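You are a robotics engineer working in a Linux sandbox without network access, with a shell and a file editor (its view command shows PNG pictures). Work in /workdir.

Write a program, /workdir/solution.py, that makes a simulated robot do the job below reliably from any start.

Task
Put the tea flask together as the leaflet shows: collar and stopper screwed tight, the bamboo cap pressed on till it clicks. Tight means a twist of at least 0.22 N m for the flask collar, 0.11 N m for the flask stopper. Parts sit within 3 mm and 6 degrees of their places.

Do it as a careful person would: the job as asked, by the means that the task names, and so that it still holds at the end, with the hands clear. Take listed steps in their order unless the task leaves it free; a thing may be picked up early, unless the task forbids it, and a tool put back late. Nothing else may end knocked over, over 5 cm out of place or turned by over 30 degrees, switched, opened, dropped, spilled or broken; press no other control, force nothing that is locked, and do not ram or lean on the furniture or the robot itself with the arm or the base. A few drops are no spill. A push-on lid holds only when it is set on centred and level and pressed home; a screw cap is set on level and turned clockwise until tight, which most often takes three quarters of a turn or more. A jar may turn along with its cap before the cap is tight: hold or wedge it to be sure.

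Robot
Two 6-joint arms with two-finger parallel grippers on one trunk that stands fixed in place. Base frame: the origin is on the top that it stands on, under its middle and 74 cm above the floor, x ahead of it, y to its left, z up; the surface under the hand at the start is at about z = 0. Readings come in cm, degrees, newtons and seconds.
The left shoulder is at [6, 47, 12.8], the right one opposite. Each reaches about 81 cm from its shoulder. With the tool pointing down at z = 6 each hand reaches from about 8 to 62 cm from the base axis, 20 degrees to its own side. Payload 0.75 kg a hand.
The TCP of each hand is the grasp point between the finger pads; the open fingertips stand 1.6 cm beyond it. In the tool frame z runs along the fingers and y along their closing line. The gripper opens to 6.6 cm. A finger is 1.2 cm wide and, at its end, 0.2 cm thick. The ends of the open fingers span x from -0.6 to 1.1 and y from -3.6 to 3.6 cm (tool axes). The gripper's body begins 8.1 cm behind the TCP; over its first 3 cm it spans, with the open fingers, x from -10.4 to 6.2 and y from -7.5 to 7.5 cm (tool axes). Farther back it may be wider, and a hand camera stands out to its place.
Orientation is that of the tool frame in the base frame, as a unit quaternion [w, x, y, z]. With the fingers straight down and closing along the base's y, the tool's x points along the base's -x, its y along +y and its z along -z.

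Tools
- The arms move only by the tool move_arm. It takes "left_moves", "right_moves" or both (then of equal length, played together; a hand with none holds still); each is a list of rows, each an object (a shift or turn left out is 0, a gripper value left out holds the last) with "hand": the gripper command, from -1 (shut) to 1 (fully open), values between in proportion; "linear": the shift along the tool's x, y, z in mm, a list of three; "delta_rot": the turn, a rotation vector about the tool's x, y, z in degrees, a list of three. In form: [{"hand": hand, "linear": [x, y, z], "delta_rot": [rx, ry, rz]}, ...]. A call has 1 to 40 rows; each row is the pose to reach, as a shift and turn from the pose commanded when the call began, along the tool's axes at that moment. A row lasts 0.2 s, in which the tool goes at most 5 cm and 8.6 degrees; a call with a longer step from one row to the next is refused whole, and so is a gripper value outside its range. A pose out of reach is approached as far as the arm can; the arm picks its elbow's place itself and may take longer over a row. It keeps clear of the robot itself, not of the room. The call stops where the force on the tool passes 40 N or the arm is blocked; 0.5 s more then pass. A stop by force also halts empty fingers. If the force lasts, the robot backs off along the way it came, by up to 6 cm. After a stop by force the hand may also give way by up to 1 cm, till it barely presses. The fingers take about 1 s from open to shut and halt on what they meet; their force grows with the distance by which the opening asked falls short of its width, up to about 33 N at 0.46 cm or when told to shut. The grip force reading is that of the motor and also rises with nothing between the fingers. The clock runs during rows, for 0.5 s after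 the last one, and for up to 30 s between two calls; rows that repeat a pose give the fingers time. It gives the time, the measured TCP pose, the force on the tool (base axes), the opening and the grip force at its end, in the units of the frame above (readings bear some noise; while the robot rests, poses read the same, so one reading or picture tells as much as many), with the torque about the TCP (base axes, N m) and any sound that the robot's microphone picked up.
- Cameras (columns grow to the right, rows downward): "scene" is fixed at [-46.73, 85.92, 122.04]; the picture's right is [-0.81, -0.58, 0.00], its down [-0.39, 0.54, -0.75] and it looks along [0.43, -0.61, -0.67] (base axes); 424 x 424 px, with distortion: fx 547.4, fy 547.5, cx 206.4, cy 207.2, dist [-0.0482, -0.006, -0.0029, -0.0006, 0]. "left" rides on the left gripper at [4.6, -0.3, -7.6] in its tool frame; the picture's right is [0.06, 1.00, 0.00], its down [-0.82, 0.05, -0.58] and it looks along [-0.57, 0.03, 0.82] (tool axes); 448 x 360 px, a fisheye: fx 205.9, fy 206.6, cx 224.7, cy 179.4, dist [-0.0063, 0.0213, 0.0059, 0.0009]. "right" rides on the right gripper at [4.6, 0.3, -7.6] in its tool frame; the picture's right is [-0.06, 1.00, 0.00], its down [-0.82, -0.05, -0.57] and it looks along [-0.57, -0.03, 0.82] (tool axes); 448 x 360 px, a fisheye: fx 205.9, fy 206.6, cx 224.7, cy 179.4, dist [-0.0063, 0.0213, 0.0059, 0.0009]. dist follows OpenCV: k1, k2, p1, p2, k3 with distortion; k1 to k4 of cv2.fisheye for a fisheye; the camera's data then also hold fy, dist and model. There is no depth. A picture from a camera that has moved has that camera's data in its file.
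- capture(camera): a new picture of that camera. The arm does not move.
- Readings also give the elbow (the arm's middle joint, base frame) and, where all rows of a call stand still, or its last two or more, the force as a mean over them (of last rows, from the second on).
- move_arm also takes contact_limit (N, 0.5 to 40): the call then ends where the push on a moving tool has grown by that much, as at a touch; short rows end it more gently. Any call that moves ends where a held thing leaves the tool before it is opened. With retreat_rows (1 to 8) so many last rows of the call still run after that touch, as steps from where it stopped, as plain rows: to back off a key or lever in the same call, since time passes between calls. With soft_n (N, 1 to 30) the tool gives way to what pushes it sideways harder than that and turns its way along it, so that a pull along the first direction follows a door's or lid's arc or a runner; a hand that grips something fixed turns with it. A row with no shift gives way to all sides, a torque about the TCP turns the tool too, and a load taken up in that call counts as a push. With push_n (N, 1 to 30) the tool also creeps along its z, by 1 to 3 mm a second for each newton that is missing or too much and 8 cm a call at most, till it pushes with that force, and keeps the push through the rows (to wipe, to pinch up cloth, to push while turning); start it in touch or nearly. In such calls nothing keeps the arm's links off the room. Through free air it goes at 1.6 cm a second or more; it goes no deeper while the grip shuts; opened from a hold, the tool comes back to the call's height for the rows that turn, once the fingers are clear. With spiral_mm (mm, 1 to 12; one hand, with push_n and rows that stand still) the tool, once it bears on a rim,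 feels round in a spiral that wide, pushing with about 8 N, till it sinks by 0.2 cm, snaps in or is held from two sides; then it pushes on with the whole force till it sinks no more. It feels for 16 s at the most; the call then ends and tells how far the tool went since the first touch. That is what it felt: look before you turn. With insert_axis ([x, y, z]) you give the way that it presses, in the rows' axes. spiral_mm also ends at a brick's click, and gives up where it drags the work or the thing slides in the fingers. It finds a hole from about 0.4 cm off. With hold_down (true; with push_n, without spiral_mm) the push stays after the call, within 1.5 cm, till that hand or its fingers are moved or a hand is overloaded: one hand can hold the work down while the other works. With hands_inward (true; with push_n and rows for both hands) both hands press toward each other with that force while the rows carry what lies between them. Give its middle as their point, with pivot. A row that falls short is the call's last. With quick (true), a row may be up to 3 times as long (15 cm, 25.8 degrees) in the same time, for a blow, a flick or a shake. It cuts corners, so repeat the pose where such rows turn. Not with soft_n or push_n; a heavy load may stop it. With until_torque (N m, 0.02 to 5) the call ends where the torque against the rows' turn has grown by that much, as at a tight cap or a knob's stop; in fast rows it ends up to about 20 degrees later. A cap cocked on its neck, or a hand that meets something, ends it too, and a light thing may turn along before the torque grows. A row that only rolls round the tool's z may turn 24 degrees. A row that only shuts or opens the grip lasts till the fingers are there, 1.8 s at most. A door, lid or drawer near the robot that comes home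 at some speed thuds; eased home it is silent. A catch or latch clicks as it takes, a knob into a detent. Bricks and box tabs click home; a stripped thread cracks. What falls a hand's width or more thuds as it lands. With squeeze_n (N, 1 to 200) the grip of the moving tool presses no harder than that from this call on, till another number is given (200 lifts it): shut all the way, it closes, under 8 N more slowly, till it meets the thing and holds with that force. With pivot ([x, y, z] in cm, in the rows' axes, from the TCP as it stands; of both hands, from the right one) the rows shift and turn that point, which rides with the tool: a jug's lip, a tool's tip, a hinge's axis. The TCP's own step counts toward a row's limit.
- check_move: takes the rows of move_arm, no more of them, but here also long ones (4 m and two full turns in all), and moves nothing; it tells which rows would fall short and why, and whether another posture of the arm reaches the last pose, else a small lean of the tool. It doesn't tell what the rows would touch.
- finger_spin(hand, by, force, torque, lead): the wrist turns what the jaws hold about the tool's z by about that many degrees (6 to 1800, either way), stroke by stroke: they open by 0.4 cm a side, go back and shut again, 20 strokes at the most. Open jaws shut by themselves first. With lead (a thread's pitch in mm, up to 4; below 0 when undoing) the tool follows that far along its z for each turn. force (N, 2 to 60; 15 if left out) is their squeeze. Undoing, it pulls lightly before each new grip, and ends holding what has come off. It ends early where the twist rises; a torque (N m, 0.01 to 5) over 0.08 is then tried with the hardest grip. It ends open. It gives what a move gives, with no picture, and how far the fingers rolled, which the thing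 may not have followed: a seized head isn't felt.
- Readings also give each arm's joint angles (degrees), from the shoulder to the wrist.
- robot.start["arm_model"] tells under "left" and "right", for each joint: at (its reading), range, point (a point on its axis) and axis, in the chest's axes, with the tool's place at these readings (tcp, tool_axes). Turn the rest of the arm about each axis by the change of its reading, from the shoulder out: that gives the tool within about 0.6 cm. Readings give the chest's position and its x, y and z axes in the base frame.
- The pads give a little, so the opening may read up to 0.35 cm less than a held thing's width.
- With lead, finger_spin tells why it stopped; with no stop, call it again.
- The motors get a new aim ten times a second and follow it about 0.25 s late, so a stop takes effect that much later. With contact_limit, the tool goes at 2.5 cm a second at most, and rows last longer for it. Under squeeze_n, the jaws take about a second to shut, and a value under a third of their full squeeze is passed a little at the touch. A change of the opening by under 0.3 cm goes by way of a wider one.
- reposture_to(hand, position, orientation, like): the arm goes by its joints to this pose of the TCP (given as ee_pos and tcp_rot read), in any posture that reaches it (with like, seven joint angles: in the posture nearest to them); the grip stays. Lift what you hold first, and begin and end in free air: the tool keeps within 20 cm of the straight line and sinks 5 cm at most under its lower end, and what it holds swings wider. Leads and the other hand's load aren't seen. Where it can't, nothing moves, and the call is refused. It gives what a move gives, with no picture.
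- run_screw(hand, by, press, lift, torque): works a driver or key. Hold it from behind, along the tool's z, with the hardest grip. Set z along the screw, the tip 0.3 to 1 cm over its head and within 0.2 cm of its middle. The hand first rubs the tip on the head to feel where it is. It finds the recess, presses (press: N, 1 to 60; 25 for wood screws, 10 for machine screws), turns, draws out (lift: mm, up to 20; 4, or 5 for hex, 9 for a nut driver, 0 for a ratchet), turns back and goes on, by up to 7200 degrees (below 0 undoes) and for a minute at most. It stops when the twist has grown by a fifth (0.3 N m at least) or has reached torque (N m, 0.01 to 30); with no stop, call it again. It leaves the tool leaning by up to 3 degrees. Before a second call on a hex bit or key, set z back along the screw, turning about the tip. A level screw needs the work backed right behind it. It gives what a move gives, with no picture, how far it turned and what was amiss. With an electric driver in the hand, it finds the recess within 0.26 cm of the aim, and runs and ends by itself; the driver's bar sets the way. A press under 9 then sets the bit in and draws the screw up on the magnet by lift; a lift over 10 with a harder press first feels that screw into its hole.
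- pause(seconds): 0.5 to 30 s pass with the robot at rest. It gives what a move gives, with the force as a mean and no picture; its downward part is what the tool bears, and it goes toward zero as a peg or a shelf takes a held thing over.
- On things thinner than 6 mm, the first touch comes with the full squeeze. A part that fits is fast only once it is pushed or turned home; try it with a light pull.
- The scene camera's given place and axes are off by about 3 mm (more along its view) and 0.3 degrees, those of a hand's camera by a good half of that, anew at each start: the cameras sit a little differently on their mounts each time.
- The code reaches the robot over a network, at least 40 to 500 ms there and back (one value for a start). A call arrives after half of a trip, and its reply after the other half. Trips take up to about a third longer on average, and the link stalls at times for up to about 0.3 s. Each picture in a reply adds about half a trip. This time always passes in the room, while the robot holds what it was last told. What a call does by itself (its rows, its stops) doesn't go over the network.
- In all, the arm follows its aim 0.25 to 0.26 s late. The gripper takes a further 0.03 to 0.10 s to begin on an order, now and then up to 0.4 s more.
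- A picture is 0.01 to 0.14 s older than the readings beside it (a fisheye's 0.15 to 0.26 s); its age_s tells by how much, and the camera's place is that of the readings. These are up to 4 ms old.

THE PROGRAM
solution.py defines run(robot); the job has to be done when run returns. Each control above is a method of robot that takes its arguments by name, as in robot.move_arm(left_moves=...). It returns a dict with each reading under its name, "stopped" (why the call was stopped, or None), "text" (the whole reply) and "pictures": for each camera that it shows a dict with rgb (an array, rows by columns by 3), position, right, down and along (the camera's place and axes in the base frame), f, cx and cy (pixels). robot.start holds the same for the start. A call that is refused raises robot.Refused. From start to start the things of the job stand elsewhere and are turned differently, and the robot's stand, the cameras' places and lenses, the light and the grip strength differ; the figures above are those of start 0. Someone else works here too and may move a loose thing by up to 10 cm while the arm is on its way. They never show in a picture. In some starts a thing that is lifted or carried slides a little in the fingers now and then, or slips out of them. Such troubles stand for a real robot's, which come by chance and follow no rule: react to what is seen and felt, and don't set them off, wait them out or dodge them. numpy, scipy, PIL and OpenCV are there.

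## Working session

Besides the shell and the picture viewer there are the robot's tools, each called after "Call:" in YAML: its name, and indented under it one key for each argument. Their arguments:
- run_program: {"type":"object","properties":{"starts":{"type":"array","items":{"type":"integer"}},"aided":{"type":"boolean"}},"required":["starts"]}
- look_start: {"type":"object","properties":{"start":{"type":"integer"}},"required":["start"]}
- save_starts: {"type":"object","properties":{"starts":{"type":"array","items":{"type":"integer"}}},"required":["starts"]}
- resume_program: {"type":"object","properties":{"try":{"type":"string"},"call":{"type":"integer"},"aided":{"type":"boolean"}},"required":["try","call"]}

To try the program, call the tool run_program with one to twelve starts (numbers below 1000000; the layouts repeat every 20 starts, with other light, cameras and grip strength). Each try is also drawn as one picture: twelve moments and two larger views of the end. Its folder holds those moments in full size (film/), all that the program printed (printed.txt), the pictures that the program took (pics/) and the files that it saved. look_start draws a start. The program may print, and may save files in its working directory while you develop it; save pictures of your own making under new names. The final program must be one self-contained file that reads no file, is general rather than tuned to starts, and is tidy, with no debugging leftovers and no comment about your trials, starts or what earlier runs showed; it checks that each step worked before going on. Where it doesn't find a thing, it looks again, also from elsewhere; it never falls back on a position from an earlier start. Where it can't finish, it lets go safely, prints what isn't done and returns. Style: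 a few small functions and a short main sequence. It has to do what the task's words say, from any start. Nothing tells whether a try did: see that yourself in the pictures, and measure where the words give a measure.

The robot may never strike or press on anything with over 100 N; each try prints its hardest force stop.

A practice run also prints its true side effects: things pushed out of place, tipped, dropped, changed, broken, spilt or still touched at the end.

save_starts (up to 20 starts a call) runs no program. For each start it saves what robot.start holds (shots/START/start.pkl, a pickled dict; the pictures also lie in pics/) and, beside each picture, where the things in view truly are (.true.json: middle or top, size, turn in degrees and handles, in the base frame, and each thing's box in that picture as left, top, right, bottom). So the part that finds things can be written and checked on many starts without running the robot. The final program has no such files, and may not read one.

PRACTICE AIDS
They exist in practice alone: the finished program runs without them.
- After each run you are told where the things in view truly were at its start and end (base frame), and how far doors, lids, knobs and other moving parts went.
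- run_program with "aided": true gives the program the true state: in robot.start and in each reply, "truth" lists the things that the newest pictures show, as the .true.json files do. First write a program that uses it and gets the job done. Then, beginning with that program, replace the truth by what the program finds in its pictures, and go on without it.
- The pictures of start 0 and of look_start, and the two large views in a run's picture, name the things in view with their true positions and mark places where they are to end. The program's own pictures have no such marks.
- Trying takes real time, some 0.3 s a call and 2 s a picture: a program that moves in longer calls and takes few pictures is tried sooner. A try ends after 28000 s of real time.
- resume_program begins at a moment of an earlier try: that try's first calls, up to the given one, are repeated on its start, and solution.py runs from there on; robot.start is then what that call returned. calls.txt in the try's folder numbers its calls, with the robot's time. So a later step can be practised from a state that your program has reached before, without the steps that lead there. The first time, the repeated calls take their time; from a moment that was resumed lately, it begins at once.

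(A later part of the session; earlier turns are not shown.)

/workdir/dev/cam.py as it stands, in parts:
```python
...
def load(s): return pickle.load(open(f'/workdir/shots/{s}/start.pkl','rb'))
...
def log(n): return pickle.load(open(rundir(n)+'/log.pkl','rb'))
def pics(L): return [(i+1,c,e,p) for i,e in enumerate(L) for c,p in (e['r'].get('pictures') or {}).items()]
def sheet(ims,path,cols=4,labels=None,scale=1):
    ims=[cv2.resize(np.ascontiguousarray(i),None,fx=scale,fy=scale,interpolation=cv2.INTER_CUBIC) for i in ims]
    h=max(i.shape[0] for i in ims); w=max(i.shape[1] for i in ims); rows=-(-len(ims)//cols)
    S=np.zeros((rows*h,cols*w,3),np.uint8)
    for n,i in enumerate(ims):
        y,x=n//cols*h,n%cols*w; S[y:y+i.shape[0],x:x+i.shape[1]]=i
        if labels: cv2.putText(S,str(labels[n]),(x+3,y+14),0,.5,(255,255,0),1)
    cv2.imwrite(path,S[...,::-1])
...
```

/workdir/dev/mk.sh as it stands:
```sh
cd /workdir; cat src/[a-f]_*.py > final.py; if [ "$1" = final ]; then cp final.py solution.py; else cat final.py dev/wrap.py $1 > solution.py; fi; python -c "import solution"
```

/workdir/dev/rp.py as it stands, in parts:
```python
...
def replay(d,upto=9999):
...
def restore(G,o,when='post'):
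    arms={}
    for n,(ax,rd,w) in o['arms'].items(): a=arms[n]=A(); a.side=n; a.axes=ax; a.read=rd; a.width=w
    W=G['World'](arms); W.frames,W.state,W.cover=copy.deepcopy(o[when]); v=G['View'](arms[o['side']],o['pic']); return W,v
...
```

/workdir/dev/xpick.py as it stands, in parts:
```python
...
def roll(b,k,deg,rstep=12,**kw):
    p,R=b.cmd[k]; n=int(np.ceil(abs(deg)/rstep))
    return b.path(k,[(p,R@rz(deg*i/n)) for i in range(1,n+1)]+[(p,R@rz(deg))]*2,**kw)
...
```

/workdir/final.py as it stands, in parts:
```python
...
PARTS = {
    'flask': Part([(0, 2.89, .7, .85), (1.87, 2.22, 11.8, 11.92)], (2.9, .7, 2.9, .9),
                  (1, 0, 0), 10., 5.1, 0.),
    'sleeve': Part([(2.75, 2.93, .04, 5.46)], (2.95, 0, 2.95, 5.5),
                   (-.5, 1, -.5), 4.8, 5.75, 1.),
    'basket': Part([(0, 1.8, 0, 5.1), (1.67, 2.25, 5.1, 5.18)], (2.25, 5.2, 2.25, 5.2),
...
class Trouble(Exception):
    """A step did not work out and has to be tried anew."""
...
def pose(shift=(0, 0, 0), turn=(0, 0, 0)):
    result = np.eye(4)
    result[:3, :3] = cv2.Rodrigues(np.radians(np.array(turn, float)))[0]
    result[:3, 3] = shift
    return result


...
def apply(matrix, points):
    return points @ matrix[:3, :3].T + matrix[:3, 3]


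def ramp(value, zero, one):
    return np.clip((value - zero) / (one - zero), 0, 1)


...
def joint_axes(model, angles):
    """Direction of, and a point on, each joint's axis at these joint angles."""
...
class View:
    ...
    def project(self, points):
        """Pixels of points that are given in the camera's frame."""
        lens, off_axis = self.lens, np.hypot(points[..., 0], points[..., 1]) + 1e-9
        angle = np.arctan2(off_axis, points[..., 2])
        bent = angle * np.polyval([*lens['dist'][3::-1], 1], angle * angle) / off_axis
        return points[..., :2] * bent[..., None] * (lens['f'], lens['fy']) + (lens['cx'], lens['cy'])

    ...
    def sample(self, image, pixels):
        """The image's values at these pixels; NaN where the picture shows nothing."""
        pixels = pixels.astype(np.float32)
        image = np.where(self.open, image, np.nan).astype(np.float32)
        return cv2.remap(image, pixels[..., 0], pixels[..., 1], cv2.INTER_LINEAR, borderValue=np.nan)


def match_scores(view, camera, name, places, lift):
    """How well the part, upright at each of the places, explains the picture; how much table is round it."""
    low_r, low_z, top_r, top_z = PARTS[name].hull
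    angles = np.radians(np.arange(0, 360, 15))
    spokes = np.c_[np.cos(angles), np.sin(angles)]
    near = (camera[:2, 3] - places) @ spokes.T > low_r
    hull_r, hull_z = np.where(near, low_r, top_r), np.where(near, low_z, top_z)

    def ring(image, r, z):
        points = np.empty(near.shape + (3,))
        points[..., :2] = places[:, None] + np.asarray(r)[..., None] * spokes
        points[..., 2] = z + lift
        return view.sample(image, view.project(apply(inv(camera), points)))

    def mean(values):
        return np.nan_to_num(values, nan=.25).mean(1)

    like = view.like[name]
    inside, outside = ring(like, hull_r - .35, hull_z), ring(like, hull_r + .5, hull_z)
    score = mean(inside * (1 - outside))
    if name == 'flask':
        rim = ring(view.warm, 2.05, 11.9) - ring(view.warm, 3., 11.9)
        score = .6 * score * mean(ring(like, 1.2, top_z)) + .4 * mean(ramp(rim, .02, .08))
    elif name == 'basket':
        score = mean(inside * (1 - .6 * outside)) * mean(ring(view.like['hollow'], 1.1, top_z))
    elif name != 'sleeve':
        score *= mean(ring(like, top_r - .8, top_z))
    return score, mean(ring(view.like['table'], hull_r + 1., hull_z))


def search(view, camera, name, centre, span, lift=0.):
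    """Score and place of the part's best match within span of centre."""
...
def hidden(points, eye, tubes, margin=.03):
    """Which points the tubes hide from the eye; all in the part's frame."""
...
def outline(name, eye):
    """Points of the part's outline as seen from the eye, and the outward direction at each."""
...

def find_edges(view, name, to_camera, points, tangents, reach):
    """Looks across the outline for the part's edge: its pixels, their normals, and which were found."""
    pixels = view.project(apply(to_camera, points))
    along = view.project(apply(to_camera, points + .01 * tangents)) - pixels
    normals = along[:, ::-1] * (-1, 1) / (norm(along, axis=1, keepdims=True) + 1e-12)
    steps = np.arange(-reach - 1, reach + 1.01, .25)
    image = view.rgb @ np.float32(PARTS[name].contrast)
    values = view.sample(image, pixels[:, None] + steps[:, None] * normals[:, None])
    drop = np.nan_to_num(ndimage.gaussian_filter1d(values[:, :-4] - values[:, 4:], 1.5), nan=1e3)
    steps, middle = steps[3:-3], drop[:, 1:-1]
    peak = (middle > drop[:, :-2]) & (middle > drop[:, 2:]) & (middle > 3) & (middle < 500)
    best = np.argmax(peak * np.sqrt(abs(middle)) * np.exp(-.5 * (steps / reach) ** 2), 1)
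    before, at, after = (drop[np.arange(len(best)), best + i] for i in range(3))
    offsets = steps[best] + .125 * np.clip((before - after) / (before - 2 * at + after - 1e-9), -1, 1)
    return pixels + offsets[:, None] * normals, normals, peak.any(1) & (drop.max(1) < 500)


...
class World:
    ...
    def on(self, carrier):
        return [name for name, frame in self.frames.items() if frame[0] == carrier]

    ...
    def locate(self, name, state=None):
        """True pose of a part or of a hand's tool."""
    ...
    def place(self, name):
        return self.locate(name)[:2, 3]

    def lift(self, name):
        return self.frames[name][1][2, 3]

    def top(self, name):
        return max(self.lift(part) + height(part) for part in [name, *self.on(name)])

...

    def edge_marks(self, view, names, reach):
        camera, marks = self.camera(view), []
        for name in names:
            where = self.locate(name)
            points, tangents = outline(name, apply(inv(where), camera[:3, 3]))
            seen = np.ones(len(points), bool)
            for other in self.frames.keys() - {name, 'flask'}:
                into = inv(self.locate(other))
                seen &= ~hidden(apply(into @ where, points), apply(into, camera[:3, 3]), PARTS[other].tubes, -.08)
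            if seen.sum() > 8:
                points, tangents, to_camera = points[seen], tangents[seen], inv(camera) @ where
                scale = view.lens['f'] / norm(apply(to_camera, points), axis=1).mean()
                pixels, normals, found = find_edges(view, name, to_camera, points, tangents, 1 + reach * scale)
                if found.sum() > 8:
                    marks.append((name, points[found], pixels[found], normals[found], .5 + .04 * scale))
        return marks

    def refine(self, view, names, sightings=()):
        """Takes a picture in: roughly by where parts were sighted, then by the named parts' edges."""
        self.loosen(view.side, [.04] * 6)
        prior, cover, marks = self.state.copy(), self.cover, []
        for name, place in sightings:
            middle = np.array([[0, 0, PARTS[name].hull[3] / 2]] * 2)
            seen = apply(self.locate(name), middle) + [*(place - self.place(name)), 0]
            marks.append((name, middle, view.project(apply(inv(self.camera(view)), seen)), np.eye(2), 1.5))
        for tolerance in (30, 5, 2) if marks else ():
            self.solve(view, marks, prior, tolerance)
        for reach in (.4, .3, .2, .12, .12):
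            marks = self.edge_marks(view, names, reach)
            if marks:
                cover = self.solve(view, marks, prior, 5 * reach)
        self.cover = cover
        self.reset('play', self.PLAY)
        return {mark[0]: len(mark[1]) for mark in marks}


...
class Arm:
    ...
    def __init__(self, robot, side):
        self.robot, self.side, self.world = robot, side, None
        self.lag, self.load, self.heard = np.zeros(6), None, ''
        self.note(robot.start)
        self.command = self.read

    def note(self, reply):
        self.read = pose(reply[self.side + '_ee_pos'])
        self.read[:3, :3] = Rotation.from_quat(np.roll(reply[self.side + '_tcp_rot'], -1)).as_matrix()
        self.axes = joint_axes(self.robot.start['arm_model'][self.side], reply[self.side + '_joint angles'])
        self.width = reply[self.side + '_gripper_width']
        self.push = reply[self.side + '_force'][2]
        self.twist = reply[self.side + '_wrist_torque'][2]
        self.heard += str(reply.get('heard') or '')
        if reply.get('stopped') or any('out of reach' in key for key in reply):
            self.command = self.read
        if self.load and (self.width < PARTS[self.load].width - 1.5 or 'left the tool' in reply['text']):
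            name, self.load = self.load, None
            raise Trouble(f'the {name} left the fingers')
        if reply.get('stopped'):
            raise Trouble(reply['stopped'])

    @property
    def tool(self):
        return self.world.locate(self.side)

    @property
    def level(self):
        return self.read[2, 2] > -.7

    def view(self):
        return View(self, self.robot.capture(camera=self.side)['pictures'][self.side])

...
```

```bash
cd /workdir; sed -n '/PICK \[.collar/,$p' runs/016_start0/trace.txt | cut -c1-170 | head -70; grep -B8 -A22 TROUBLE runs/016_start4/trace.txt | cut -c1-170
```

```text
132 PICK ['collar'] 15 calls t=247
132   route [[38.8, 8.0, 10.3], [34.9, 7.0, 10.3], [31.0, 6.1, 10.3]]
136   see l [57, 96, 37] sle[ 0.12 -0.24  0.2 ]t0.7/0 z1.20 bas[ 0.06 -0.28  0.21]t0.4/0 z7.01 col[ 0.13 -0.35 -0.07]t3.0/2 z13.68
141   settle r 3 [23.25 -4.06  8.8 ] miss [-0.04 -0.04 -0.05 -0.45  0.07  0.11] lag [0.3  0.28 0.7 ]
145   grip r 4.95 [23.98  1.46  8.67]
145 HOLD [] 9 calls t=274
146   see l [34, 96, 22] sle[ 0.12 -0.15  0.2 ]t0.7/0 z1.20 bas[ 0.05 -0.18  0.21]t0.5/0 z7.01 col[ 0.03 -0.24 -0.76]t3.5/1 z13.69
147   settle l 1 [24.17  1.52 15.26] miss [-0.04 -0.04  0.04 -0.06 -0.01  0.1 ] lag [ 0.06 -0.29  0.87]
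148   see l [41, 37] col[ 0.04 -0.16 -0.08]t0.4/2 z12.87 sle[ 0.03 -0.22  0.19]t0.7/0 z1.20
152   lower l 4 [24.15  1.52 12.27] miss [-0.02 -0.06 -1.39] F [3.9, -9.0, 11.6]
153 SET_ON ['collar'] 21 calls t=286
156   settle l 2 [24.27  1.4  13.7 ] miss [-0.02  0.03  0.09 -0.27  0.06  0.31] lag [-0.07 -0.11  0.16]
157   grip l 5.36 [24.21  1.39 13.49]
178   settle l 1 [24.27  1.4  13.45] miss [-0.04 -0.04  0.26 -0.2  -0.34  0.08] lag [-0.07 -0.11  0.16]
179   grip l 5.33 [24.32  1.48 12.95]
200   settle l 1 [24.27  1.4  13.21] miss [-0.12  0.02  0.38 -0.28 -0.26  0.33] lag [-0.07 -0.11  0.16]
201   grip l 5.35 [24.34  1.39 12.82]
204   spin 7 roll 133 lag 0.5 M 0.05 z 12.76 Fz 14 w 5.35
205   spin 7 roll 126 lag 0.6 M 0.07 z 12.75 Fz 14 w 5.35
206   spin 7 roll 119 lag 0.9 M 0.05 z 12.75 Fz 13 w 5.35
207   spin 7 roll 112 lag 0.9 M 0.06 z 12.76 Fz 11 w 5.35
208   spin 7 roll 105 lag 0.7 M 0.09 z 12.76 Fz 10 w 5.35
209   spin 7 roll 98 lag 0.6 M 0.06 z 12.75 Fz 14 w 5.35
210   spin 7 roll 91 lag 0.5 M 0.04 z 12.74 Fz 12 w 5.35
211   spin 7 roll 84 lag 0.6 M 0.10 z 12.73 Fz 10 w 5.35
212   spin 7 roll 78 lag 1.9 M 0.25 z 12.72 Fz 10 w 5.35
213   spin 3 roll 76 lag 2.6 M 0.37 z 12.72 Fz 9 w 5.35
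214   spin 3 roll 73 lag 3.1 M 0.50 z 12.72 Fz 7 w 5.35
216 SCREW ['collar'] 63 calls t=368
222   see l [18, 11, 40] sle[0.79 0.08 0.17]t0.7/0 z1.17 bas[0.83 0.14 0.21]t0.5/0 z7.01 col[ 0.81 -0.14 -0.46]t0.5/0 z10.29
222 TROUBLE in check the collar sits -0.6 cm off its height
225 LET_GO [] 3 calls t=388
239   see l [50] cap[-0.04 -0.07 -0.  ]
239   see l [66, 65, 55, 62] sto[-0.05 -0.44 -0.  ] cap[-0.12 -0.11 -0.  ] sle[ 0.14 -0.23  0.18]t0.6/0 z1.18 col[ 0.1  -0.44 -0.38]t0.5/0 z10.37
239   see l [66] sto[-0.01 -0.53 -0.  ]
239   see r [18, 61, 52, 52, 47] fla[ 0.04 -0.15  0.  ] sto[-0.13 -0.33  0.  ] cap[-0.18 -0.1  -0.01] sle[ 0.11 -0.17  0.18]t0.6/0 z1.18 col[ 0.06 -0.26 -0.08]t0.3/0 z10.
239   see r [49, 63, 50, 62] sto[-0.17 -0.3   0.01] cap[-0.21 -0.09 -0.01] sle[ 0.08 -0.19  0.18]t0.6/0 z1.18 col[ 0.03 -0.27 -0.07]t0.5/0 z10.68
239   see r [56, 64] sto[-0.15 -0.29  0.01] cap[-0.2  -0.09 -0.01]
239 SURVEY ['collar'] 14 calls t=416
239 station collar [24.54  1.44] 1.6
241   see l [54, 62] sle[ 0.05 -0.18  0.19]t0.5/0 z1.19 col[ 0.01 -0.2  -0.08]t0.5/0 z10.67
246   settle r 3 [23.64 -3.99  8.8 ] miss [-0.04 -0.01 -0.06 -0.23  0.13 -0.09] lag [0.29 0.29 0.68]
250   grip r 4.93 [24.41  1.52  8.61]
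250 HOLD [] 9 calls t=452
251   see l [] 
251 TROUBLE in mount the flask is not where it was
257 LET_GO [] 6 calls t=468
271   see l [50] cap[-0.18  0.01 -0.  ]
271   see l [66, 65, 55, 62] sto[-0.16 -0.4  -0.  ] cap[-0.25 -0.08 -0.  ] sle[ 0.06 -0.16  0.19]t0.6/0 z1.19 col[ 0.02 -0.29 -0.09]t0.4/0 z10.66
271   see l [66] sto[-0.14 -0.45 -0.  ]
271   see r [20, 61, 69, 50, 56] fla[ 0.01 -0.2   0.  ] sto[-0.16 -0.27  0.  ] cap[-0.23 -0.07 -0.01] sle[ 0.08 -0.13  0.2 ]t0.5/0 z1.20 col[ 0.03 -0.24 -0.05]t0.4/0 z10.
271   see r [50, 65, 47, 63] sto[-0.21 -0.26  0.  ] cap[-0.26 -0.08 -0.01] sle[ 0.05 -0.15  0.2 ]t0.5/0 z1.20 col[ 0.01 -0.26 -0.05]t0.4/0 z10.70
271   see r [57, 64] sto[-0.2  -0.27  0.  ] cap[-0.26 -0.09 -0.01]
271 SURVEY ['collar'] 14 calls t=495
271 station collar [24.59  1.47] 1.6
273   see l [54, 62] sle[ 0.06 -0.12  0.2 ]t0.5/0 z1.20 col[ 0.01 -0.22 -0.06]t0.4/0 z10.69
277   settle r 2 [23.73 -3.94  8.8 ] miss [-0.09  0.08  0.1   0.16 -0.12  0.33] lag [0.36 0.23 0.5 ]
281   grip r 4.89 [24.44  1.59  8.59]
281 HOLD [] 8 calls t=530
282   see l [] 
282 TROUBLE in mount the flask is not where it was
288 LET_GO [] 6 calls t=545
302   see l [50] cap[-0.21 -0.06 -0.  ]
302   see l [66, 65, 55, 62] sto[-0.15 -0.44 -0.  ] cap[-0.25 -0.15 -0.  ] sle[ 0.09 -0.21  0.2 ]t0.5/0 z1.20 col[ 0.05 -0.3  -0.06]t0.3/0 z10.69
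302   see l [66] sto[-0.13 -0.51 -0.  ]
302   see r [21, 61, 53, 51, 53] fla[ 0.02 -0.24  0.  ] sto[-0.17 -0.35 -0.  ] cap[-0.25 -0.12 -0.01] sle[ 0.09 -0.17  0.21]t0.5/0 z1.21 col[ 0.05 -0.26 -0.03]t0.4/0 z10.
302   see r [51, 63, 49, 63] sto[-0.23 -0.33  0.  ] cap[-0.28 -0.13 -0.01] sle[ 0.05 -0.2   0.21]t0.5/0 z1.21 col[ 0.01 -0.29 -0.04]t0.4/0 z10.71
302   see r [58, 64] sto[-0.21 -0.34  0.  ] cap[-0.28 -0.13 -0.01]
302 SURVEY ['collar'] 14 calls t=572
302 station collar [24.59  1.52] 1.5
335   see r [48] cap[ 0.08  0.21 -0.05]
340   settle r 4 [21.08 -8.69  5.79] miss [-0.01  0.08  0.   -0.09  0.04  0.26] lag [0.21 0.04 0.18]
341   see r [65] cap[ 0.1   0.13 -0.05]
347   lower r 6 [21.1  -8.77  2.5 ] miss [0.1  0.06 0.01] F [0.0, 1.3, 3.9]
348   grip r 5.33 [21.   -8.84  2.45]
348 PICK ['cap'] 15 calls t=583
348   route [[21.0, -8.8, 13.5], [21.0, -8.2, 13.5], [21.0, -7.6, 13.5]]
349 !! {'stopped': 'stopped in row 9 (right hand): the held thing left the tool; the commanded pose is now the measured one'}
349 TROUBLE in set_on the cap left the fingers
353 LET_GO [] 4 calls t=593
367   see l [55, 48, 25] sle[0.13 0.14 0.15]t0.1/0 z1.15 col[ 0.11  0.12 -0.06]t0.2/0 z10.69 sto[ 0.12  0.11 -0.07]t0.1/0 z12.63
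367   see l [58] cap[ 0.13  0.1  -0.  ]
367   see l [44] cap[ 0.13  0.07 -0.  ]
367   see r [64, 57, 48, 26] cap[ 0.04  0.14 -0.  ] sle[0.03 0.16 0.15]t0.2/0 z1.15 col[ 0.02  0.14 -0.03]t0.2/0 z10.72 sto[ 0.02  0.14 -0.02]t0.2/0 z12.68
367   see r [64] cap[ 0.05  0.15 -0.01]
367   see r [] 
367 SURVEY ['cap'] 14 calls t=620
367 station cap [17.72  0.05] 2.5
369   see r [65] cap[ 0.18  0.16 -0.01]
373   settle r 3 [20.08 -9.54  5.79] miss [ 0.08 -0.03  0.02 -0.31  0.14  0.25] lag [-0.01 -0.08  0.06]
374   see r [66] cap[ 0.18  0.03 -0.01]
380   lower r 6 [20.08 -9.67  2.5 ] miss [-0.01  0.12 -0.01] F [1.1, 0.9, 4.7]
381   grip r 5.36 [20.08 -9.81  2.45]
381 PICK ['cap'] 14 calls t=651
381   route [[20.1, -9.8, 10.5], [29.7, -12.6, 10.5], [21.0, -7.6, 10.5]]
385   see r [53, 46, 25, 36] sle[0.15 0.14 0.16]t0.2/0 z1.16 col[ 0.13  0.12 -0.01]t0.2/0 z10.74 sto[0.13 0.12 0.01]t0.1/0 z12.71 cap[ 0.21  0.24 -0.12]t1.5/1 z16.28
389   settle r 4 [17.83  0.05 18.55] miss [ 0.03 -0.01  0.06  0.32 -0.08 -0.2 ] lag [ 0.03 -0.22  1.25]
390   see r [35, 48, 25] cap[ 0.22  0.18 -0.12]t0.5/3 z15.88 sle[0.16 0.15 0.16]t0.2/0 z1.16 col[ 0.14  0.13 -0.01]t0.2/0 z10.74
397   lower r 7 [17.82  0.09 13.73] miss [-0.06 -0.05 -1.28] F [2.1, 8.2, 12.4]
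398 SET_ON ['cap'] 17 calls t=682
400   grip r 0.0 [17.87  0.11 19.26]
```

```bash
cd /workdir/dev; cat > pics.py <<'E'
"""python pics.py run:call ... -> /tmp/a.png raw pictures"""
import sys,pickle,cv2,numpy as np
from cam import sheet
C={}; ims=[]; lab=[]
for a in sys.argv[1:]:
    d,*ii=a.split(':')
    if d not in C:
        import glob; x=pickle.load(open(glob.glob('/workdir/runs/'+d)[0]+'/log.pkl','rb')); C[d]=x[0] if isinstance(x,tuple) else x
    for i in ii:
        for k,p in C[d][int(i)]['r']['pictures'].items(): ims.append(p['rgb'][:300]); lab.append('%s:%s'%(d[-7:],i))
sheet(ims,'/tmp/a.png',min(4,len(ims)),lab)
E
python pics.py 016_start3:66:86:91:93:98:100 016_start0:136:146:148:222:241:251; grep -n "def sheet" -A10 cam.py; tail -12 ../runs/016_start0/trace.txt | cut -c1-200
```

```text
24:def sheet(ims,path,cols=4,labels=None,scale=1):
25-    ims=[cv2.resize(np.ascontiguousarray(i),None,fx=scale,fy=scale,interpolation=cv2.INTER_CUBIC) for i in ims]
26-    h=max(i.shape[0] for i in ims); w=max(i.shape[1] for i in ims); rows=-(-len(ims)//cols)
27-    S=np.zeros((rows*h,cols*w,3),np.uint8)
28-    for n,i in enumerate(ims):
29-        y,x=n//cols*h,n%cols*w; S[y:y+i.shape[0],x:x+i.shape[1]]=i
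30-        if labels: cv2.putText(S,str(labels[n]),(x+3,y+14),0,.5,(255,255,0),1)
31-    cv2.imwrite(path,S[...,::-1])
32-def look_at(p,target,half,size=400,up=(0,0,1),gamma=1):
33-    """pinhole re-rendering, aimed at a point; half = half width in cm at the point"""
34-    d=np.asarray(target,float)-p['position']; z=d/np.linalg.norm(d)
334   see r [12, 52, 62, 49, 63] fla[-0.06 -0.24  0.  ] sto[-0.24 -0.3   0.  ] cap[-0.31 -0.11 -0.01] sle[ 0.03 -0.25  0.22]t0.5/0 z1.22 col[-0.01 -0.24 -0.02]t0.4/0 z10.73
334   see r [58, 64] sto[-0.22 -0.31  0.  ] cap[-0.3  -0.11 -0.01]
334 SURVEY ['collar'] 14 calls t=652
334 station collar [24.66  1.56] 1.5
336   see l [10, 54, 62] fla[-0.04 -0.22  0.  ] sle[ 0.05 -0.24  0.23]t0.4/0 z1.23 col[ 0.01 -0.22 -0.02]t0.4/0 z10.73
340   settle r 2 [22.68 -3.56  8.8 ] miss [-0.01  0.1   0.17  0.    0.06 -0.05] lag [0.21 0.21 0.51]
344   grip r 4.91 [24.58  1.66  8.6 ]
344 HOLD [] 8 calls t=686
345   see l [28] col[ 1.   -0.21 -0.03]t0.5/0 z10.72
349 !! {'stopped': 'stopped in row 5 (left hand): the force on the tool passed its limit at 48 N (the readings are from after the stop); the commanded pose is now the measured one'}
349 TROUBLE in settle stopped in row 5 (left hand): the force on the tool passed its limit at 48 N (the readings are from after the stop); the commanded pose is now the measured one
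355 LET_GO [] 6 calls t=708
```

View /tmp/a.png

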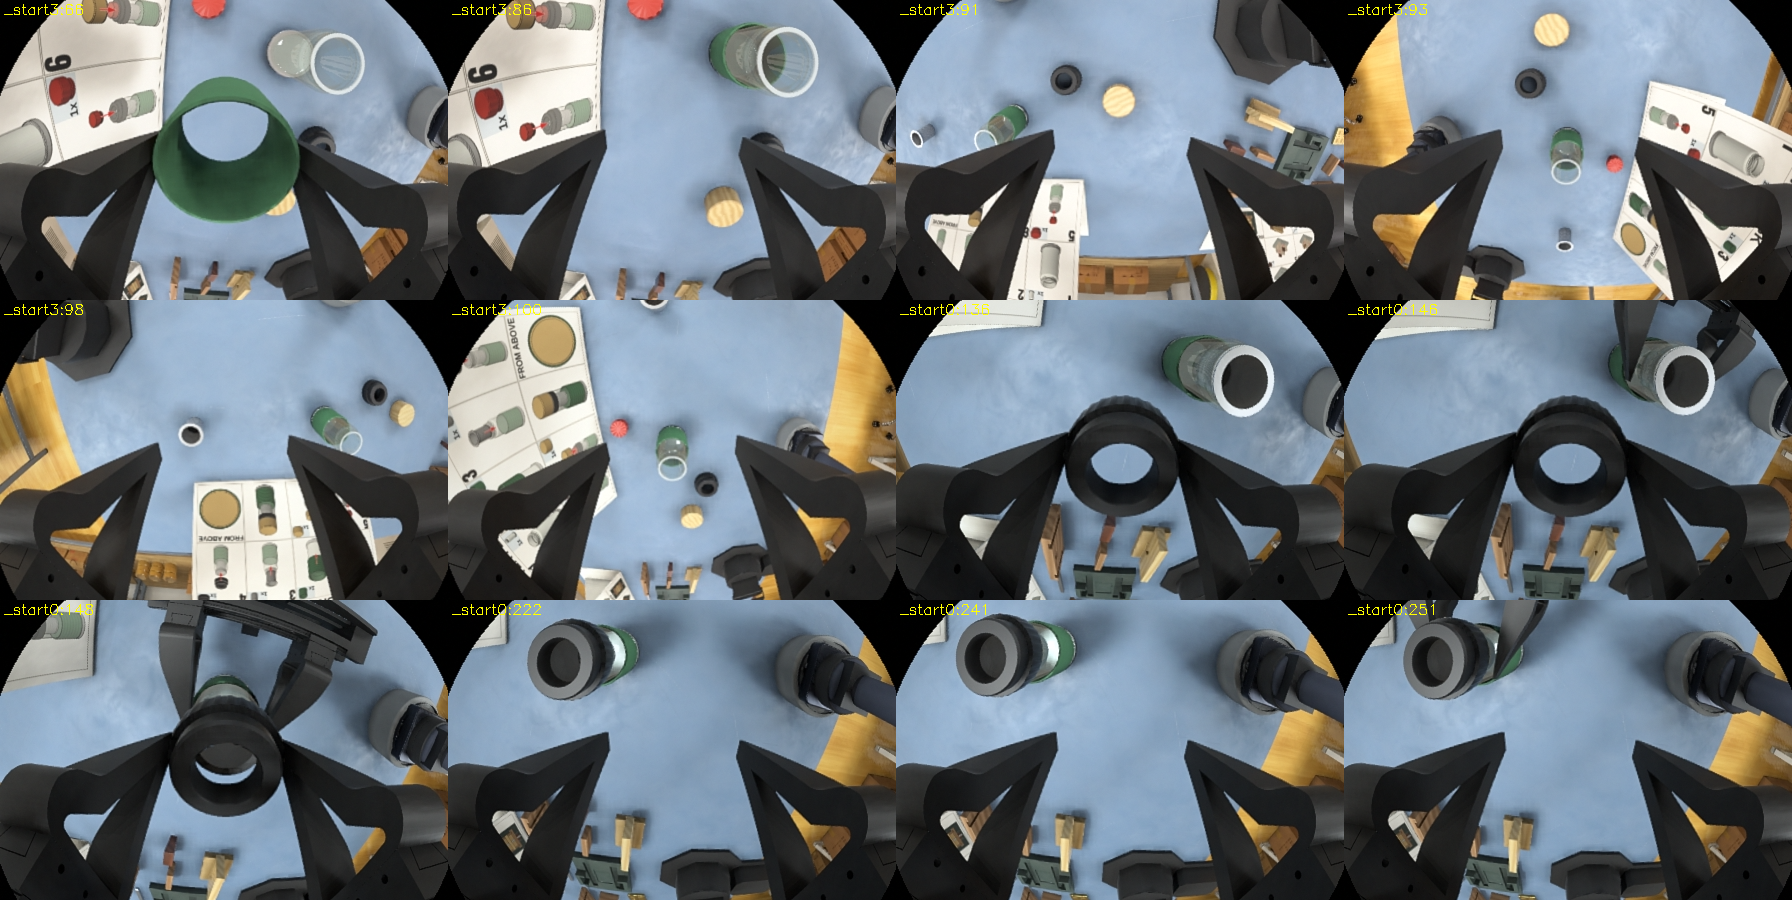

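```bash
cd /workdir/dev; python - <<'E'
import pickle,numpy as np
L=pickle.load(open('../runs/016_start0/log.pkl','rb'))[0]
for i in list(range(133,150))+list(range(240,251)):
    r=L[i]['r']
    if 'left_ee_pos' in r: print(i,L[i]['name'],list(L[i]['k'])[0],r['left_ee_pos'],r['left_force'],r['right_ee_pos'])
print(L[137]['r']['text'][-300:])
E
sed -n '/LET_GO/,$p' ../runs/016_start2/trace.txt | grep -v "spin\|settle\|route" | cut -c1-150 | sed -n '8,200p' | grep "see\|lower\|!!" | awk 'NR>18' | head -50
```

```text
133 move_arm left_moves [39.13, 8.76, 9.84] [1.6, -0.9, -7.4] [13.53, -27.67, 31.01]
134 move_arm left_moves [30.99, 6.91, 10.53] [8.0, -14.2, -0.4] [13.57, -27.7, 31.0]
135 move_arm left_moves [31.22, 6.59, 15.98] [-0.2, -0.3, -6.5] [13.57, -27.7, 31.0]
137 reposture_to hand [31.27, 6.57, 16.2] [1.4, -1.2, -4.5] [21.74, -14.33, 21.7]
138 move_arm right_moves [31.25, 6.53, 16.28] [0.2, 0.8, -4.8] [22.65, -4.41, 12.19]
139 move_arm right_moves [31.25, 6.53, 16.38] [0.5, -0.3, -3.9] [22.88, -3.96, 8.82]
140 move_arm right_moves [31.28, 6.52, 16.44] [0.8, -1.4, -3.6] [23.31, -4.06, 9.26]
141 move_arm right_moves [31.28, 6.51, 16.51] [1.2, -1.0, -3.5] [23.28, -3.84, 9.44]
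142 move_arm right_moves [31.29, 6.51, 16.55] [0.7, -0.9, -2.9] [23.81, -0.93, 9.54]
143 move_arm right_moves [31.29, 6.49, 16.57] [1.4, -1.3, -1.8] [24.0, 1.44, 9.47]
144 move_arm right_moves [31.29, 6.49, 16.59] [0.7, -2.2, -2.1] [23.96, 1.6, 9.4]
145 move_arm right_moves [31.31, 6.52, 16.63] [1.6, -2.0, -1.4] [23.9, 1.64, 9.28]
147 move_arm left_moves [24.51, 2.26, 15.2] [5.0, -11.2, 3.9] [23.92, 1.69, 9.28]
149 move_arm left_moves [24.41, 2.22, 14.68] [4.7, -9.5, 2.5] [23.93, 1.69, 9.29]
240 move_arm left_moves [16.37, 6.72, 17.41] [-2.0, 7.9, -1.2] [13.44, -27.32, 29.34]
242 reposture_to hand [16.37, 6.63, 17.42] [-1.1, 5.9, -0.6] [22.02, -14.34, 21.68]
243 move_arm right_moves [16.37, 6.61, 17.43] [-0.9, 4.3, -0.1] [22.74, -4.35, 12.26]
244 move_arm right_moves [16.37, 6.59, 17.43] [-1.3, 3.6, -0.3] [23.24, -3.91, 8.79]
245 move_arm right_moves [16.35, 6.58, 17.42] [-1.2, 3.6, -0.3] [23.68, -3.93, 9.22]
246 move_arm right_moves [16.35, 6.56, 17.41] [-1.0, 3.6, -0.5] [23.64, -3.77, 9.41]
247 move_arm right_moves [16.35, 6.55, 17.41] [-0.6, 2.4, 0.7] [24.31, -0.76, 9.48]
248 move_arm right_moves [16.35, 6.54, 17.41] [-0.1, 2.3, 0.3] [24.36, 1.58, 9.41]
249 move_arm right_moves [16.35, 6.54, 17.4] [0.8, -1.4, 1.0] [24.32, 1.68, 9.27]
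250 move_arm right_moves [16.35, 6.54, 17.39] [0.9, -0.6, 1.0] [24.29, 1.74, 9.17]
1.7, 4.0]
right_wrist_torque: [-0.17, 0.09, -0.22]
right_gripper_width: 6.6
right_grasp_force: 0.0
right_joint angles: [45.3, -16.5, 0.0, 152.2, -45.8, -55.5, 29.9]
right_elbow: [4.23, -49.25, 43.23]
chest position: [0.01, -0.02, 12.81]
chest axes: [[1.0, 0.0, 0.0], [0.0, 1.0, 0.0], [0.0, 0.0, 1.0]]
114   see r [96, 69] bas[-0.34  0.22  0.05] sto[-0.3   0.11  0.02]
120   lower r 6 [35.26 -3.68  5.2 ] miss [-0.01 -0.02  0.02] F [0.6, 1.1, 3.4]
125   see r [96, 65, 72, 49] fla[-0.54 -0.05  0.  ] cap[-0.46  0.15 -0.04] sle[-0.6  -0.06  0.17]t0.3/0 z1.17 bas[-0.29  0.04  0.2 ]t0.3/1 z15.70
130   see r [43, 50, 55] fla[-0.55 -0.01  0.01] bas[-0.49  0.09  0.36]t0.7/1 z12.96 sle[-0.61 -0.01  0.17]t0.1/0 z1.17
137   lower r 7 [17.83  2.99 13.82] miss [0.01 0.09 0.08] F [6.0, 19.9, 2.0]
141   see r [66, 96, 56] cap[-0.49  0.18 -0.04] bas[-0.63  0.02  0.13]t0.8/0 z6.93 sle[-0.65  0.07  0.18]t0.0/0 z1.18
145   see l [48] col[-1.    0.37 -0.05]
151   see l [61] col[-0.85  0.41 -0.05]
154   see l [62] col[-0.83  0.43 -0.05]
159   lower l 5 [39.17 23.33  2.3 ] miss [ 0.   -0.03 -0.05] F [2.2, -1.9, 4.8]
164   see l [96, 55, 38] bas[-0.54  0.07  0.14]t0.5/0 z6.94 sle[-0.55  0.12  0.18]t0.1/0 z1.18 col[-0.62  0.2  -0.14]t2.2/2 z12.91
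174   see l [96, 36, 21] bas[-0.51  0.03  0.15]t0.4/0 z6.95 sle[-0.51  0.09  0.18]t0.2/0 z1.18 col[-0.53  0.37 -0.73]t1.9/1 z12.92
180   see l [36, 30] col[-0.49  0.06 -0.23]t0.2/0 z12.82 sle[-0.5  -0.01  0.18]t0.2/0 z1.18
182   see l [38, 33] col[-0.47 -0.02 -0.23]t0.4/0 z13.12 sle[-0.5   0.    0.19]t0.1/0 z1.19
186   lower l 4 [18.22  3.05 12.25] miss [-0.06 -0.03 -1.26] F [0.1, -4.1, 14.8]
256   see l [64, 51] col[-0.5   0.01 -0.19]t0.3/0 z10.56 sle[-0.55  0.01  0.19]t0.1/0 z1.19
260   see r [17, 59, 38] fla[-0.52 -0.09  0.01] sto[-0.29  0.22  0.01] sle[-0.58 -0.09  0.2 ]t0.1/0 z1.20
265   see r [62] sto[-0.33  0.12  0.01]
268   lower r 3 [ 22.77 -16.98   3.  ] miss [-0.03 -0.02 -0.01] F [1.1, 0.8, 3.6]
273   see r [65, 61, 52, 29] cap[-0.45  0.2  -0.05] col[-0.52  0.02 -0.09]t0.5/0 z10.66 sle[-0.56  0.    0.21]t0.1/0 z1.21 sto[-0.42  0.05 -0.08]t3.2/
283   see r [65, 53, 37, 28] cap[-0.45  0.2  -0.05] col[-0.55  0.02 -0.06]t0.4/0 z10.69 sle[-0.49 -0.01  0.22]t0.1/0 z1.22 sto[-0.54 -0.08 -0.54]t3.4/
289   see r [22, 31, 24] sto[-0.58 -0.   -0.12]t1.4/0 z14.58 col[-0.53  0.11 -0.05]t0.1/0 z10.70 sle[-0.59  0.19  0.22]t0.1/0 z1.22
294   lower r 5 [17.57  2.98 14.59] miss [-0.03  0.15 -1.47] F [2.2, 6.5, 13.3]
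351   see r [65, 46, 37, 53] cap[-0.45  0.2  -0.05] col[-0.51  0.01 -0.04]t0.3/0 z10.71 sto[-0.45 -0.01  0.07]t0.1/0 z12.77 sle[-0.56  0.09  0.23]t0.2
355   see r [65] cap[-0.51  0.24 -0.05]
359   see r [66] cap[-0.59  0.27 -0.05]
365   lower r 6 [25.61 -3.83  2.5 ] miss [ 0.06  0.04 -0.02] F [0.8, 1.1, 4.2]
370   see r [47, 38, 52, 36] col[-0.52 -0.04 -0.02]t0.4/0 z10.73 sto[-0.44 -0.07  0.11]t0.5/0 z12.81 sle[-0.57  0.04  0.23]t0.2/0 z1.23 cap[-0.37  0.0
375   see r [35, 25, 45] cap[-0.51  0.03 -0.09]t0.2/0 z16.01 col[-0.51 -0.   -0.02]t0.4/0 z10.73 sle[-0.55  0.08  0.23]t0.3/0 z1.23
383 !! {'heard': 'snap'}
383   lower r 8 [17.58  2.82 13.69] miss [-0.02  0.   -1.26] F [1.7, 8.4, 15.0]
387   see r [18, 65, 51] col[-0.5  -0.07 -0.02]t0.4/0 z10.73 cap[-0.5  -0.04 -0.19]t0.1/0 z12.31 sle[-0.55 -0.08  0.24]t0.3/0 z1.24
```

```bash
cd /workdir; cat > dev/ed.py <<'E'
def sub(f,a,b,n=1):
    f={'a':'a_base','b':'b_see','c':'c_world','d':'d_arm','e':'e_room','f':'f_job'}.get(f,f); f=f if '/' in f else '/workdir/src/%s.py'%f
    s=open(f).read(); assert s.count(a)>=1,(f,a); open(f,'w').write(s.replace(a,b) if n==0 else s.replace(a,b,n))
def between(f,a,b,new):
    f={'a':'a_base','b':'b_see','c':'c_world','d':'d_arm','e':'e_room','f':'f_job'}.get(f,f); f=f if '/' in f else '/workdir/src/%s.py'%f
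    s=open(f).read(); i=s.index(a); j=s.index(b,i+1) if b else len(s); open(f,'w').write(s[:i]+new+s[j:])
E
cd dev; python - <<'E'
from ed import *
between('d',"    def note(self","    @property","""    def update(self, reply):
        self.read = pose(reply[self.side + '_ee_pos'])
        self.read[:3, :3] = Rotation.from_quat(np.roll(reply[self.side + '_tcp_rot'], -1)).as_matrix()
        self.axes = joint_axes(self.robot.start['arm_model'][self.side], reply[self.side + '_joint angles'])
        self.width = reply[self.side + '_gripper_width']
        self.push = reply[self.side + '_force'][2]
        self.twist = reply[self.side + '_wrist_torque'][2]

    def note(self, reply):
        \"\"\"Takes in the reply to a move of this arm; the other one creeps meanwhile.\"\"\"
        for arm in self.world.arms.values():
            arm.update(reply)
        self.heard += str(reply.get('heard') or '')
        if reply.get('stopped') or any('out of reach' in key for key in reply):
            self.command = self.read
        if self.load and (self.width < PARTS[self.load].width - 1.5 or 'left the tool' in reply['text']):
            name, self.load = self.load, None
            raise Trouble(f'the {name} left the fingers')
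        if reply.get('stopped'):
            raise Trouble(reply['stopped'])

""")
sub('d',"self.note(robot.start)","self.update(robot.start)")
between('b',"def find_edges","    drop =","""def across(view, name, points, tangents, steps):
    \"\"\"An outline's pixels, their outward normals, and the part's contrast at these steps along them.\"\"\"
    pixels = view.project(points)
    along = view.project(points + .01 * tangents) - pixels
    normals = along[:, ::-1] * (-1, 1) / (norm(along, axis=1, keepdims=True) + 1e-12)
    image = view.rgb @ np.float32(PARTS[name].contrast)
    return pixels, normals, view.sample(image, pixels[:, None] + steps[:, None] * normals[:, None])


def edge_support(view, name, points, tangents, shifts):
    \"\"\"For each shift of an outline, how well each of its points lies on an edge of the part.\"\"\"
    steps = np.arange(-40, 40.1, .5)
    pixels, normals, values = across(view, name, points, tangents, steps)
    support = ramp(values[:, :-4] - values[:, 4:], 2, 14)
    moves = ((view.project(points + shifts[:, None]) - pixels) * normals).sum(2)
    return support[np.arange(len(points)), np.clip(np.rint(2 * moves).astype(int) + 78, 0, 156)]


def find_edges(view, name, points, tangents, reach):
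    \"\"\"Looks across the outline for the part's edge: its pixels, their normals, and which were found.\"\"\"
    steps = np.arange(-reach - 1, reach + 1.01, .25)
    pixels, normals, values = across(view, name, points, tangents, steps)
""")
between('b',"def edge_support","def find_edges","""def edge_support(view, name, points, tangents, shifts):
    \"\"\"For each shift of an outline, how well each of its points lies on an edge of the part.\"\"\"
    _, normals, _ = across(view, name, points, tangents, np.zeros(1))
    pixels, image = view.project(points + shifts[:, None]), view.rgb @ np.float32(PARTS[name].contrast)
    return ramp(view.sample(image, pixels - normals) - view.sample(image, pixels + normals), 2, 14)


""")
between('b',"def across","    drop =","""def normals_of(view, points, tangents):
    along = view.project(points + .01 * tangents) - view.project(points)
    return along[:, ::-1] * (-1, 1) / (norm(along, axis=1, keepdims=True) + 1e-12)


def edge_support(view, name, points, tangents, shifts):
    \"\"\"For each shift of an outline, how well each of its points lies on an edge of the part.\"\"\"
    pixels, normals = view.project(points + shifts[:, None]), normals_of(view, points, tangents)
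    image = view.rgb @ np.float32(PARTS[name].contrast)
    return ramp(view.sample(image, pixels - normals) - view.sample(image, pixels + normals), 2, 14)


def find_edges(view, name, points, tangents, reach):
    \"\"\"Looks across the outline for the part's edge: its pixels, their normals, and which were found.\"\"\"
    pixels, normals = view.project(points), normals_of(view, points, tangents)
    steps = np.arange(-reach - 1, reach + 1.01, .25)
    image = view.rgb @ np.float32(PARTS[name].contrast)
    values = view.sample(image, pixels[:, None] + steps[:, None] * normals[:, None])
""")
between('c',"    def edge_marks","    def refine","""    def outlines(self, view, names, offset=(0, 0, 0)):
        \"\"\"What is in sight of these parts' outlines, were they offset: in the part's and the camera's frame.\"\"\"
        camera = self.camera(view)
        poses = {name: pose(offset if name in names else (0, 0, 0)) @ self.locate(name) for name in self.frames}
        for name in names:
            points, tangents = outline(name, apply(inv(poses[name]), camera[:3, 3]))
            seen = np.ones(len(points), bool)
            for other in self.frames.keys() - {name, 'flask'}:
                into = inv(poses[other])
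                seen &= ~hidden(apply(into @ poses[name], points), apply(into, camera[:3, 3]), PARTS[other].tubes, -.08)
            if seen.sum() > 8:
                to_camera = inv(camera) @ poses[name]
                yield name, points[seen], apply(to_camera, points[seen]), tangents[seen] @ to_camera[:3, :3].T

    def align(self, view, names, offset, shifts):
        \"\"\"The share of these parts' outlines that lies on edges at the best of the shifts, and that shift.\"\"\"
        in_camera = shifts @ self.camera(view)[:3, :3]
        support = np.hstack([np.zeros((len(shifts), 1))] + [edge_support(view, name, points, tangents, in_camera)
                                                            for name, _, points, tangents in self.outlines(view, names, offset)])
        share = np.nansum(support, 1) / np.maximum(np.isfinite(support).sum(1), .6 * support.shape[1])
        return share.max(), offset + shifts[share >= .97 * share.max()].mean(0)

    def edge_marks(self, view, names, reach):
        marks = []
        for name, own, points, tangents in self.outlines(view, names):
            scale = view.lens['f'] / norm(points, axis=1).mean()
            pixels, normals, found = find_edges(view, name, points, tangents, 1 + reach * scale)
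            if found.sum() > 8:
                marks.append((name, own[found], pixels[found], normals[found], .5 + .04 * scale))
        return marks

""")
sub('b',"""    elif name != 'sleeve':
        score *= mean(ring(like, top_r - .8, top_z))
""","""    elif name != 'sleeve':
        score *= mean(ring(like, top_r - .8, top_z))
    elif lift:
        facing = ring(like, low_r, .8) * ring(like, low_r, top_z - .6) * (1 - outside) * near
        score = np.nansum(facing * (1 - .5 * ring(like, low_r, top_z + 1)), 1) / np.maximum(near.sum(1), 6)
""")
E
sh mk.sh; cat > t5.py <<'E'
import sys,glob,numpy as np; from rp import *
np.set_printoptions(precision=2,suppress=True,linewidth=200)
G=load(); rng=np.random.default_rng(0); s=np.arange(-1.05,1.06,.15); SH=np.c_[G['grid'](s,s).reshape(-1,2),np.zeros(len(s)**2)]
rows={}
for d in sys.argv[1:]:
  for o in replay(d):
    W,v=restore(G,o); cam=W.camera(v)
    for n in W.on('table'):
        grp=[n]+W.on(n); c=G['apply'](np.linalg.inv(cam)@W.locate(n),np.array([[0,0,0],[0,0,W.top(n)]])); px=v.project(c)
        if np.isnan(v.sample(v.light,px[None])).any(): continue
        sh,sf=W.align(v,grp,np.zeros(3),SH)
        a=rng.uniform(0,6.28); fa=max(W.align(v,grp,r*np.array([np.cos(a+r),np.sin(a+r),0]),SH)[0] for r in (3,6,9))
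        cs=[G['search'](v,cam,p,W.place(n),1.2,W.lift(p)) for p in grp]; b=max(cs,key=lambda x:x[0])
        key=n+str(len(grp)-1)+('h' if W.on(v.side) else '')+('far' if cam[2,3]>35 else '')
        rows.setdefault(key,[]).append((sh,np.linalg.norm(sf),fa,b[0],np.linalg.norm(b[1]-W.place(n)),cs[min(1,len(cs)-1)][0],d[-7:],o['i']))
for k in sorted(rows):
    R=rows[k]; A=np.array([r[:6] for r in R]); print('%-12s'%k,len(R),'share',np.percentile(A[:,0],[0,10,50]),'err',np.percentile(A[:,1],[50,100]),'false',np.percentile(A[:,2],[50,100]),'colour',np.percentile(A[:,3],[0,50]),'err',np.percentile(A[:,4],[50,100]),'slv',np.percentile(A[:,5],[0,50]),min(R)[-2:])
E
python t5.py ../runs/016_* ../runs/015_start1
```

```text
basket0      12 share [0.75 0.81 0.99] err [0.04 0.08] false [0.15 0.29] colour [0.77 0.97] err [0.1  0.14] slv [0.77 0.97] ('_start2', 114)
basket0far   32 share [0.03 0.09 0.98] err [0.58 1.48] false [0.18 0.37] colour [0.   0.86] err [0.5 2. ] slv [0.   0.86] ('_start2', 34)
basket0h     4 share [0.99 0.99 0.99] err [0.07 0.15] false [0.22 0.29] colour [0.96 0.97] err [0.04 0.14] slv [0.96 0.97] ('_start0', 58)
cap0         27 share [0.77 0.97 0.98] err [0.07 0.21] false [0.24 0.56] colour [0.3  0.77] err [0.1  0.35] slv [0.3  0.77] ('_start2', 256)
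cap0far      63 share [0.34 0.63 0.98] err [0.42 1.34] false [0.31 0.99] colour [0.   0.85] err [0.61 1.94] slv [0.   0.85] ('_start2', 34)
cap0h        20 share [0.29 0.7  0.98] err [0.1  1.06] false [0.21 0.54] colour [0.05 0.5 ] err [0.11 0.63] slv [0.05 0.5 ] ('_start4', 161)
collar0      25 share [0.76 0.95 0.98] err [0.05 0.69] false [0.25 0.6 ] colour [0.22 1.  ] err [0.11 0.5 ] slv [0.22 1.  ] ('_start1', 89)
collar0far   30 share [0.09 0.26 0.98] err [0.65 1.48] false [0.39 0.69] colour [0.02 0.83] err [0.59 2.19] slv [0.02 0.83] ('_start0', 18)
collar0h     5 share [0.   0.39 0.98] err [0.17 0.27] false [0.52 0.79] colour [0.   0.99] err [0.1  1.46] slv [0.   0.99] ('_start3', 71)
flask0       13 share [0.86 0.87 0.95] err [0.   0.08] false [0.17 0.23] colour [0.66 0.78] err [0.05 0.14] slv [0.66 0.78] ('_start0', 20)
flask0far    33 share [0.26 0.64 0.9 ] err [0.45 1.43] false [0.21 0.72] colour [0.62 0.84] err [0.47 1.8 ] slv [0.62 0.84] ('_start3', 17)
flask0h      11 share [0.92 0.93 0.96] err [0.07 0.08] false [0.23 0.5 ] colour [0.32 0.39] err [0.25 0.61] slv [0.32 0.39] ('_start4', 64)
flask1       6 share [0.77 0.82 0.9 ] err [0.   0.15] false [0.14 0.18] colour [0.78 0.79] err [0.28 0.4 ] slv [0.78 0.79] ('_start0', 85)
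flask1h      11 share [0.87 0.89 0.9 ] err [0.   0.15] false [0.15 0.46] colour [0.61 0.71] err [0.28 0.36] slv [0.61 0.71] ('_start0', 100)
flask2       5 share [0.82 0.85 0.9 ] err [0.   0.08] false [0.1  0.16] colour [0.89 0.93] err [0.15 0.22] slv [0.76 0.81] ('_start0', 119)
flask2h      15 share [0.32 0.34 0.7 ] err [0.   0.15] false [0.09 0.15] colour [0.33 0.88] err [0.2  0.41] slv [0.23 0.49] ('_start4', 161)
flask3       12 share [0.58 0.62 0.92] err [0.   0.98] false [0.15 0.22] colour [0.5  0.79] err [0.4  1.25] slv [0.07 0.78] ('_start0', 345)
flask3far    24 share [0.66 0.74 0.78] err [0.33 0.59] false [0.16 0.35] colour [0.75 0.78] err [0.39 0.94] slv [0.74 0.77] ('_start0', 239)
flask3h      9 share [0.39 0.47 0.7 ] err [0.   0.07] false [0.16 0.21] colour [0.24 0.67] err [0.28 0.61] slv [0.13 0.21] ('_start4', 271)
flask4       2 share [0.8  0.81 0.84] err [0. 0.] false [0.24 0.26] colour [1. 1.] err [0.04 0.07] slv [0.12 0.46] ('_start2', 351)
flask4far    6 share [0.17 0.22 0.62] err [0.54 1.38] false [0.18 0.24] colour [0.13 0.97] err [0.71 2.1 ] slv [0.02 0.71] ('_start4', 367)
flask4h      4 share [0.82 0.82 0.84] err [0. 0.] false [0.15 0.26] colour [0.72 0.87] err [0.16 0.32] slv [0.05 0.42] ('_start2', 370)
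flask5       2 share [0.95 0.95 0.95] err [0. 0.] false [0.16 0.2 ] colour [1. 1.] err [0.07 0.09] slv [0.05 0.44] ('_start4', 410)
sleeve0      12 share [0.8  0.82 0.98] err [0.   0.21] false [0.11 0.19] colour [0.76 0.94] err [0.1 0.2] slv [0.76 0.94] ('_start2', 36)
sleeve0far   29 share [0.05 0.26 0.83] err [0.47 1.43] false [0.14 0.42] colour [0.01 0.9 ] err [0.6  1.78] slv [0.01 0.9 ] ('_start2', 34)
stopper0     25 share [0.84 0.91 0.98] err [0.07 0.2 ] false [0.26 0.59] colour [0.59 1.  ] err [0.1 0.3] slv [0.59 1.  ] ('_start4', 42)
stopper0far  58 share [0.17 0.6  0.98] err [0.52 1.23] false [0.39 0.91] colour [0.   0.99] err [0.59 1.9 ] slv [0.   0.99] ('_start2', 34)
stopper0h    14 share [0.   0.   0.92] err [0.12 0.64] false [0.37 0.78] colour [0.   0.13] err [1.02 1.89] slv [0.   0.13] ('_start1', 113)
```

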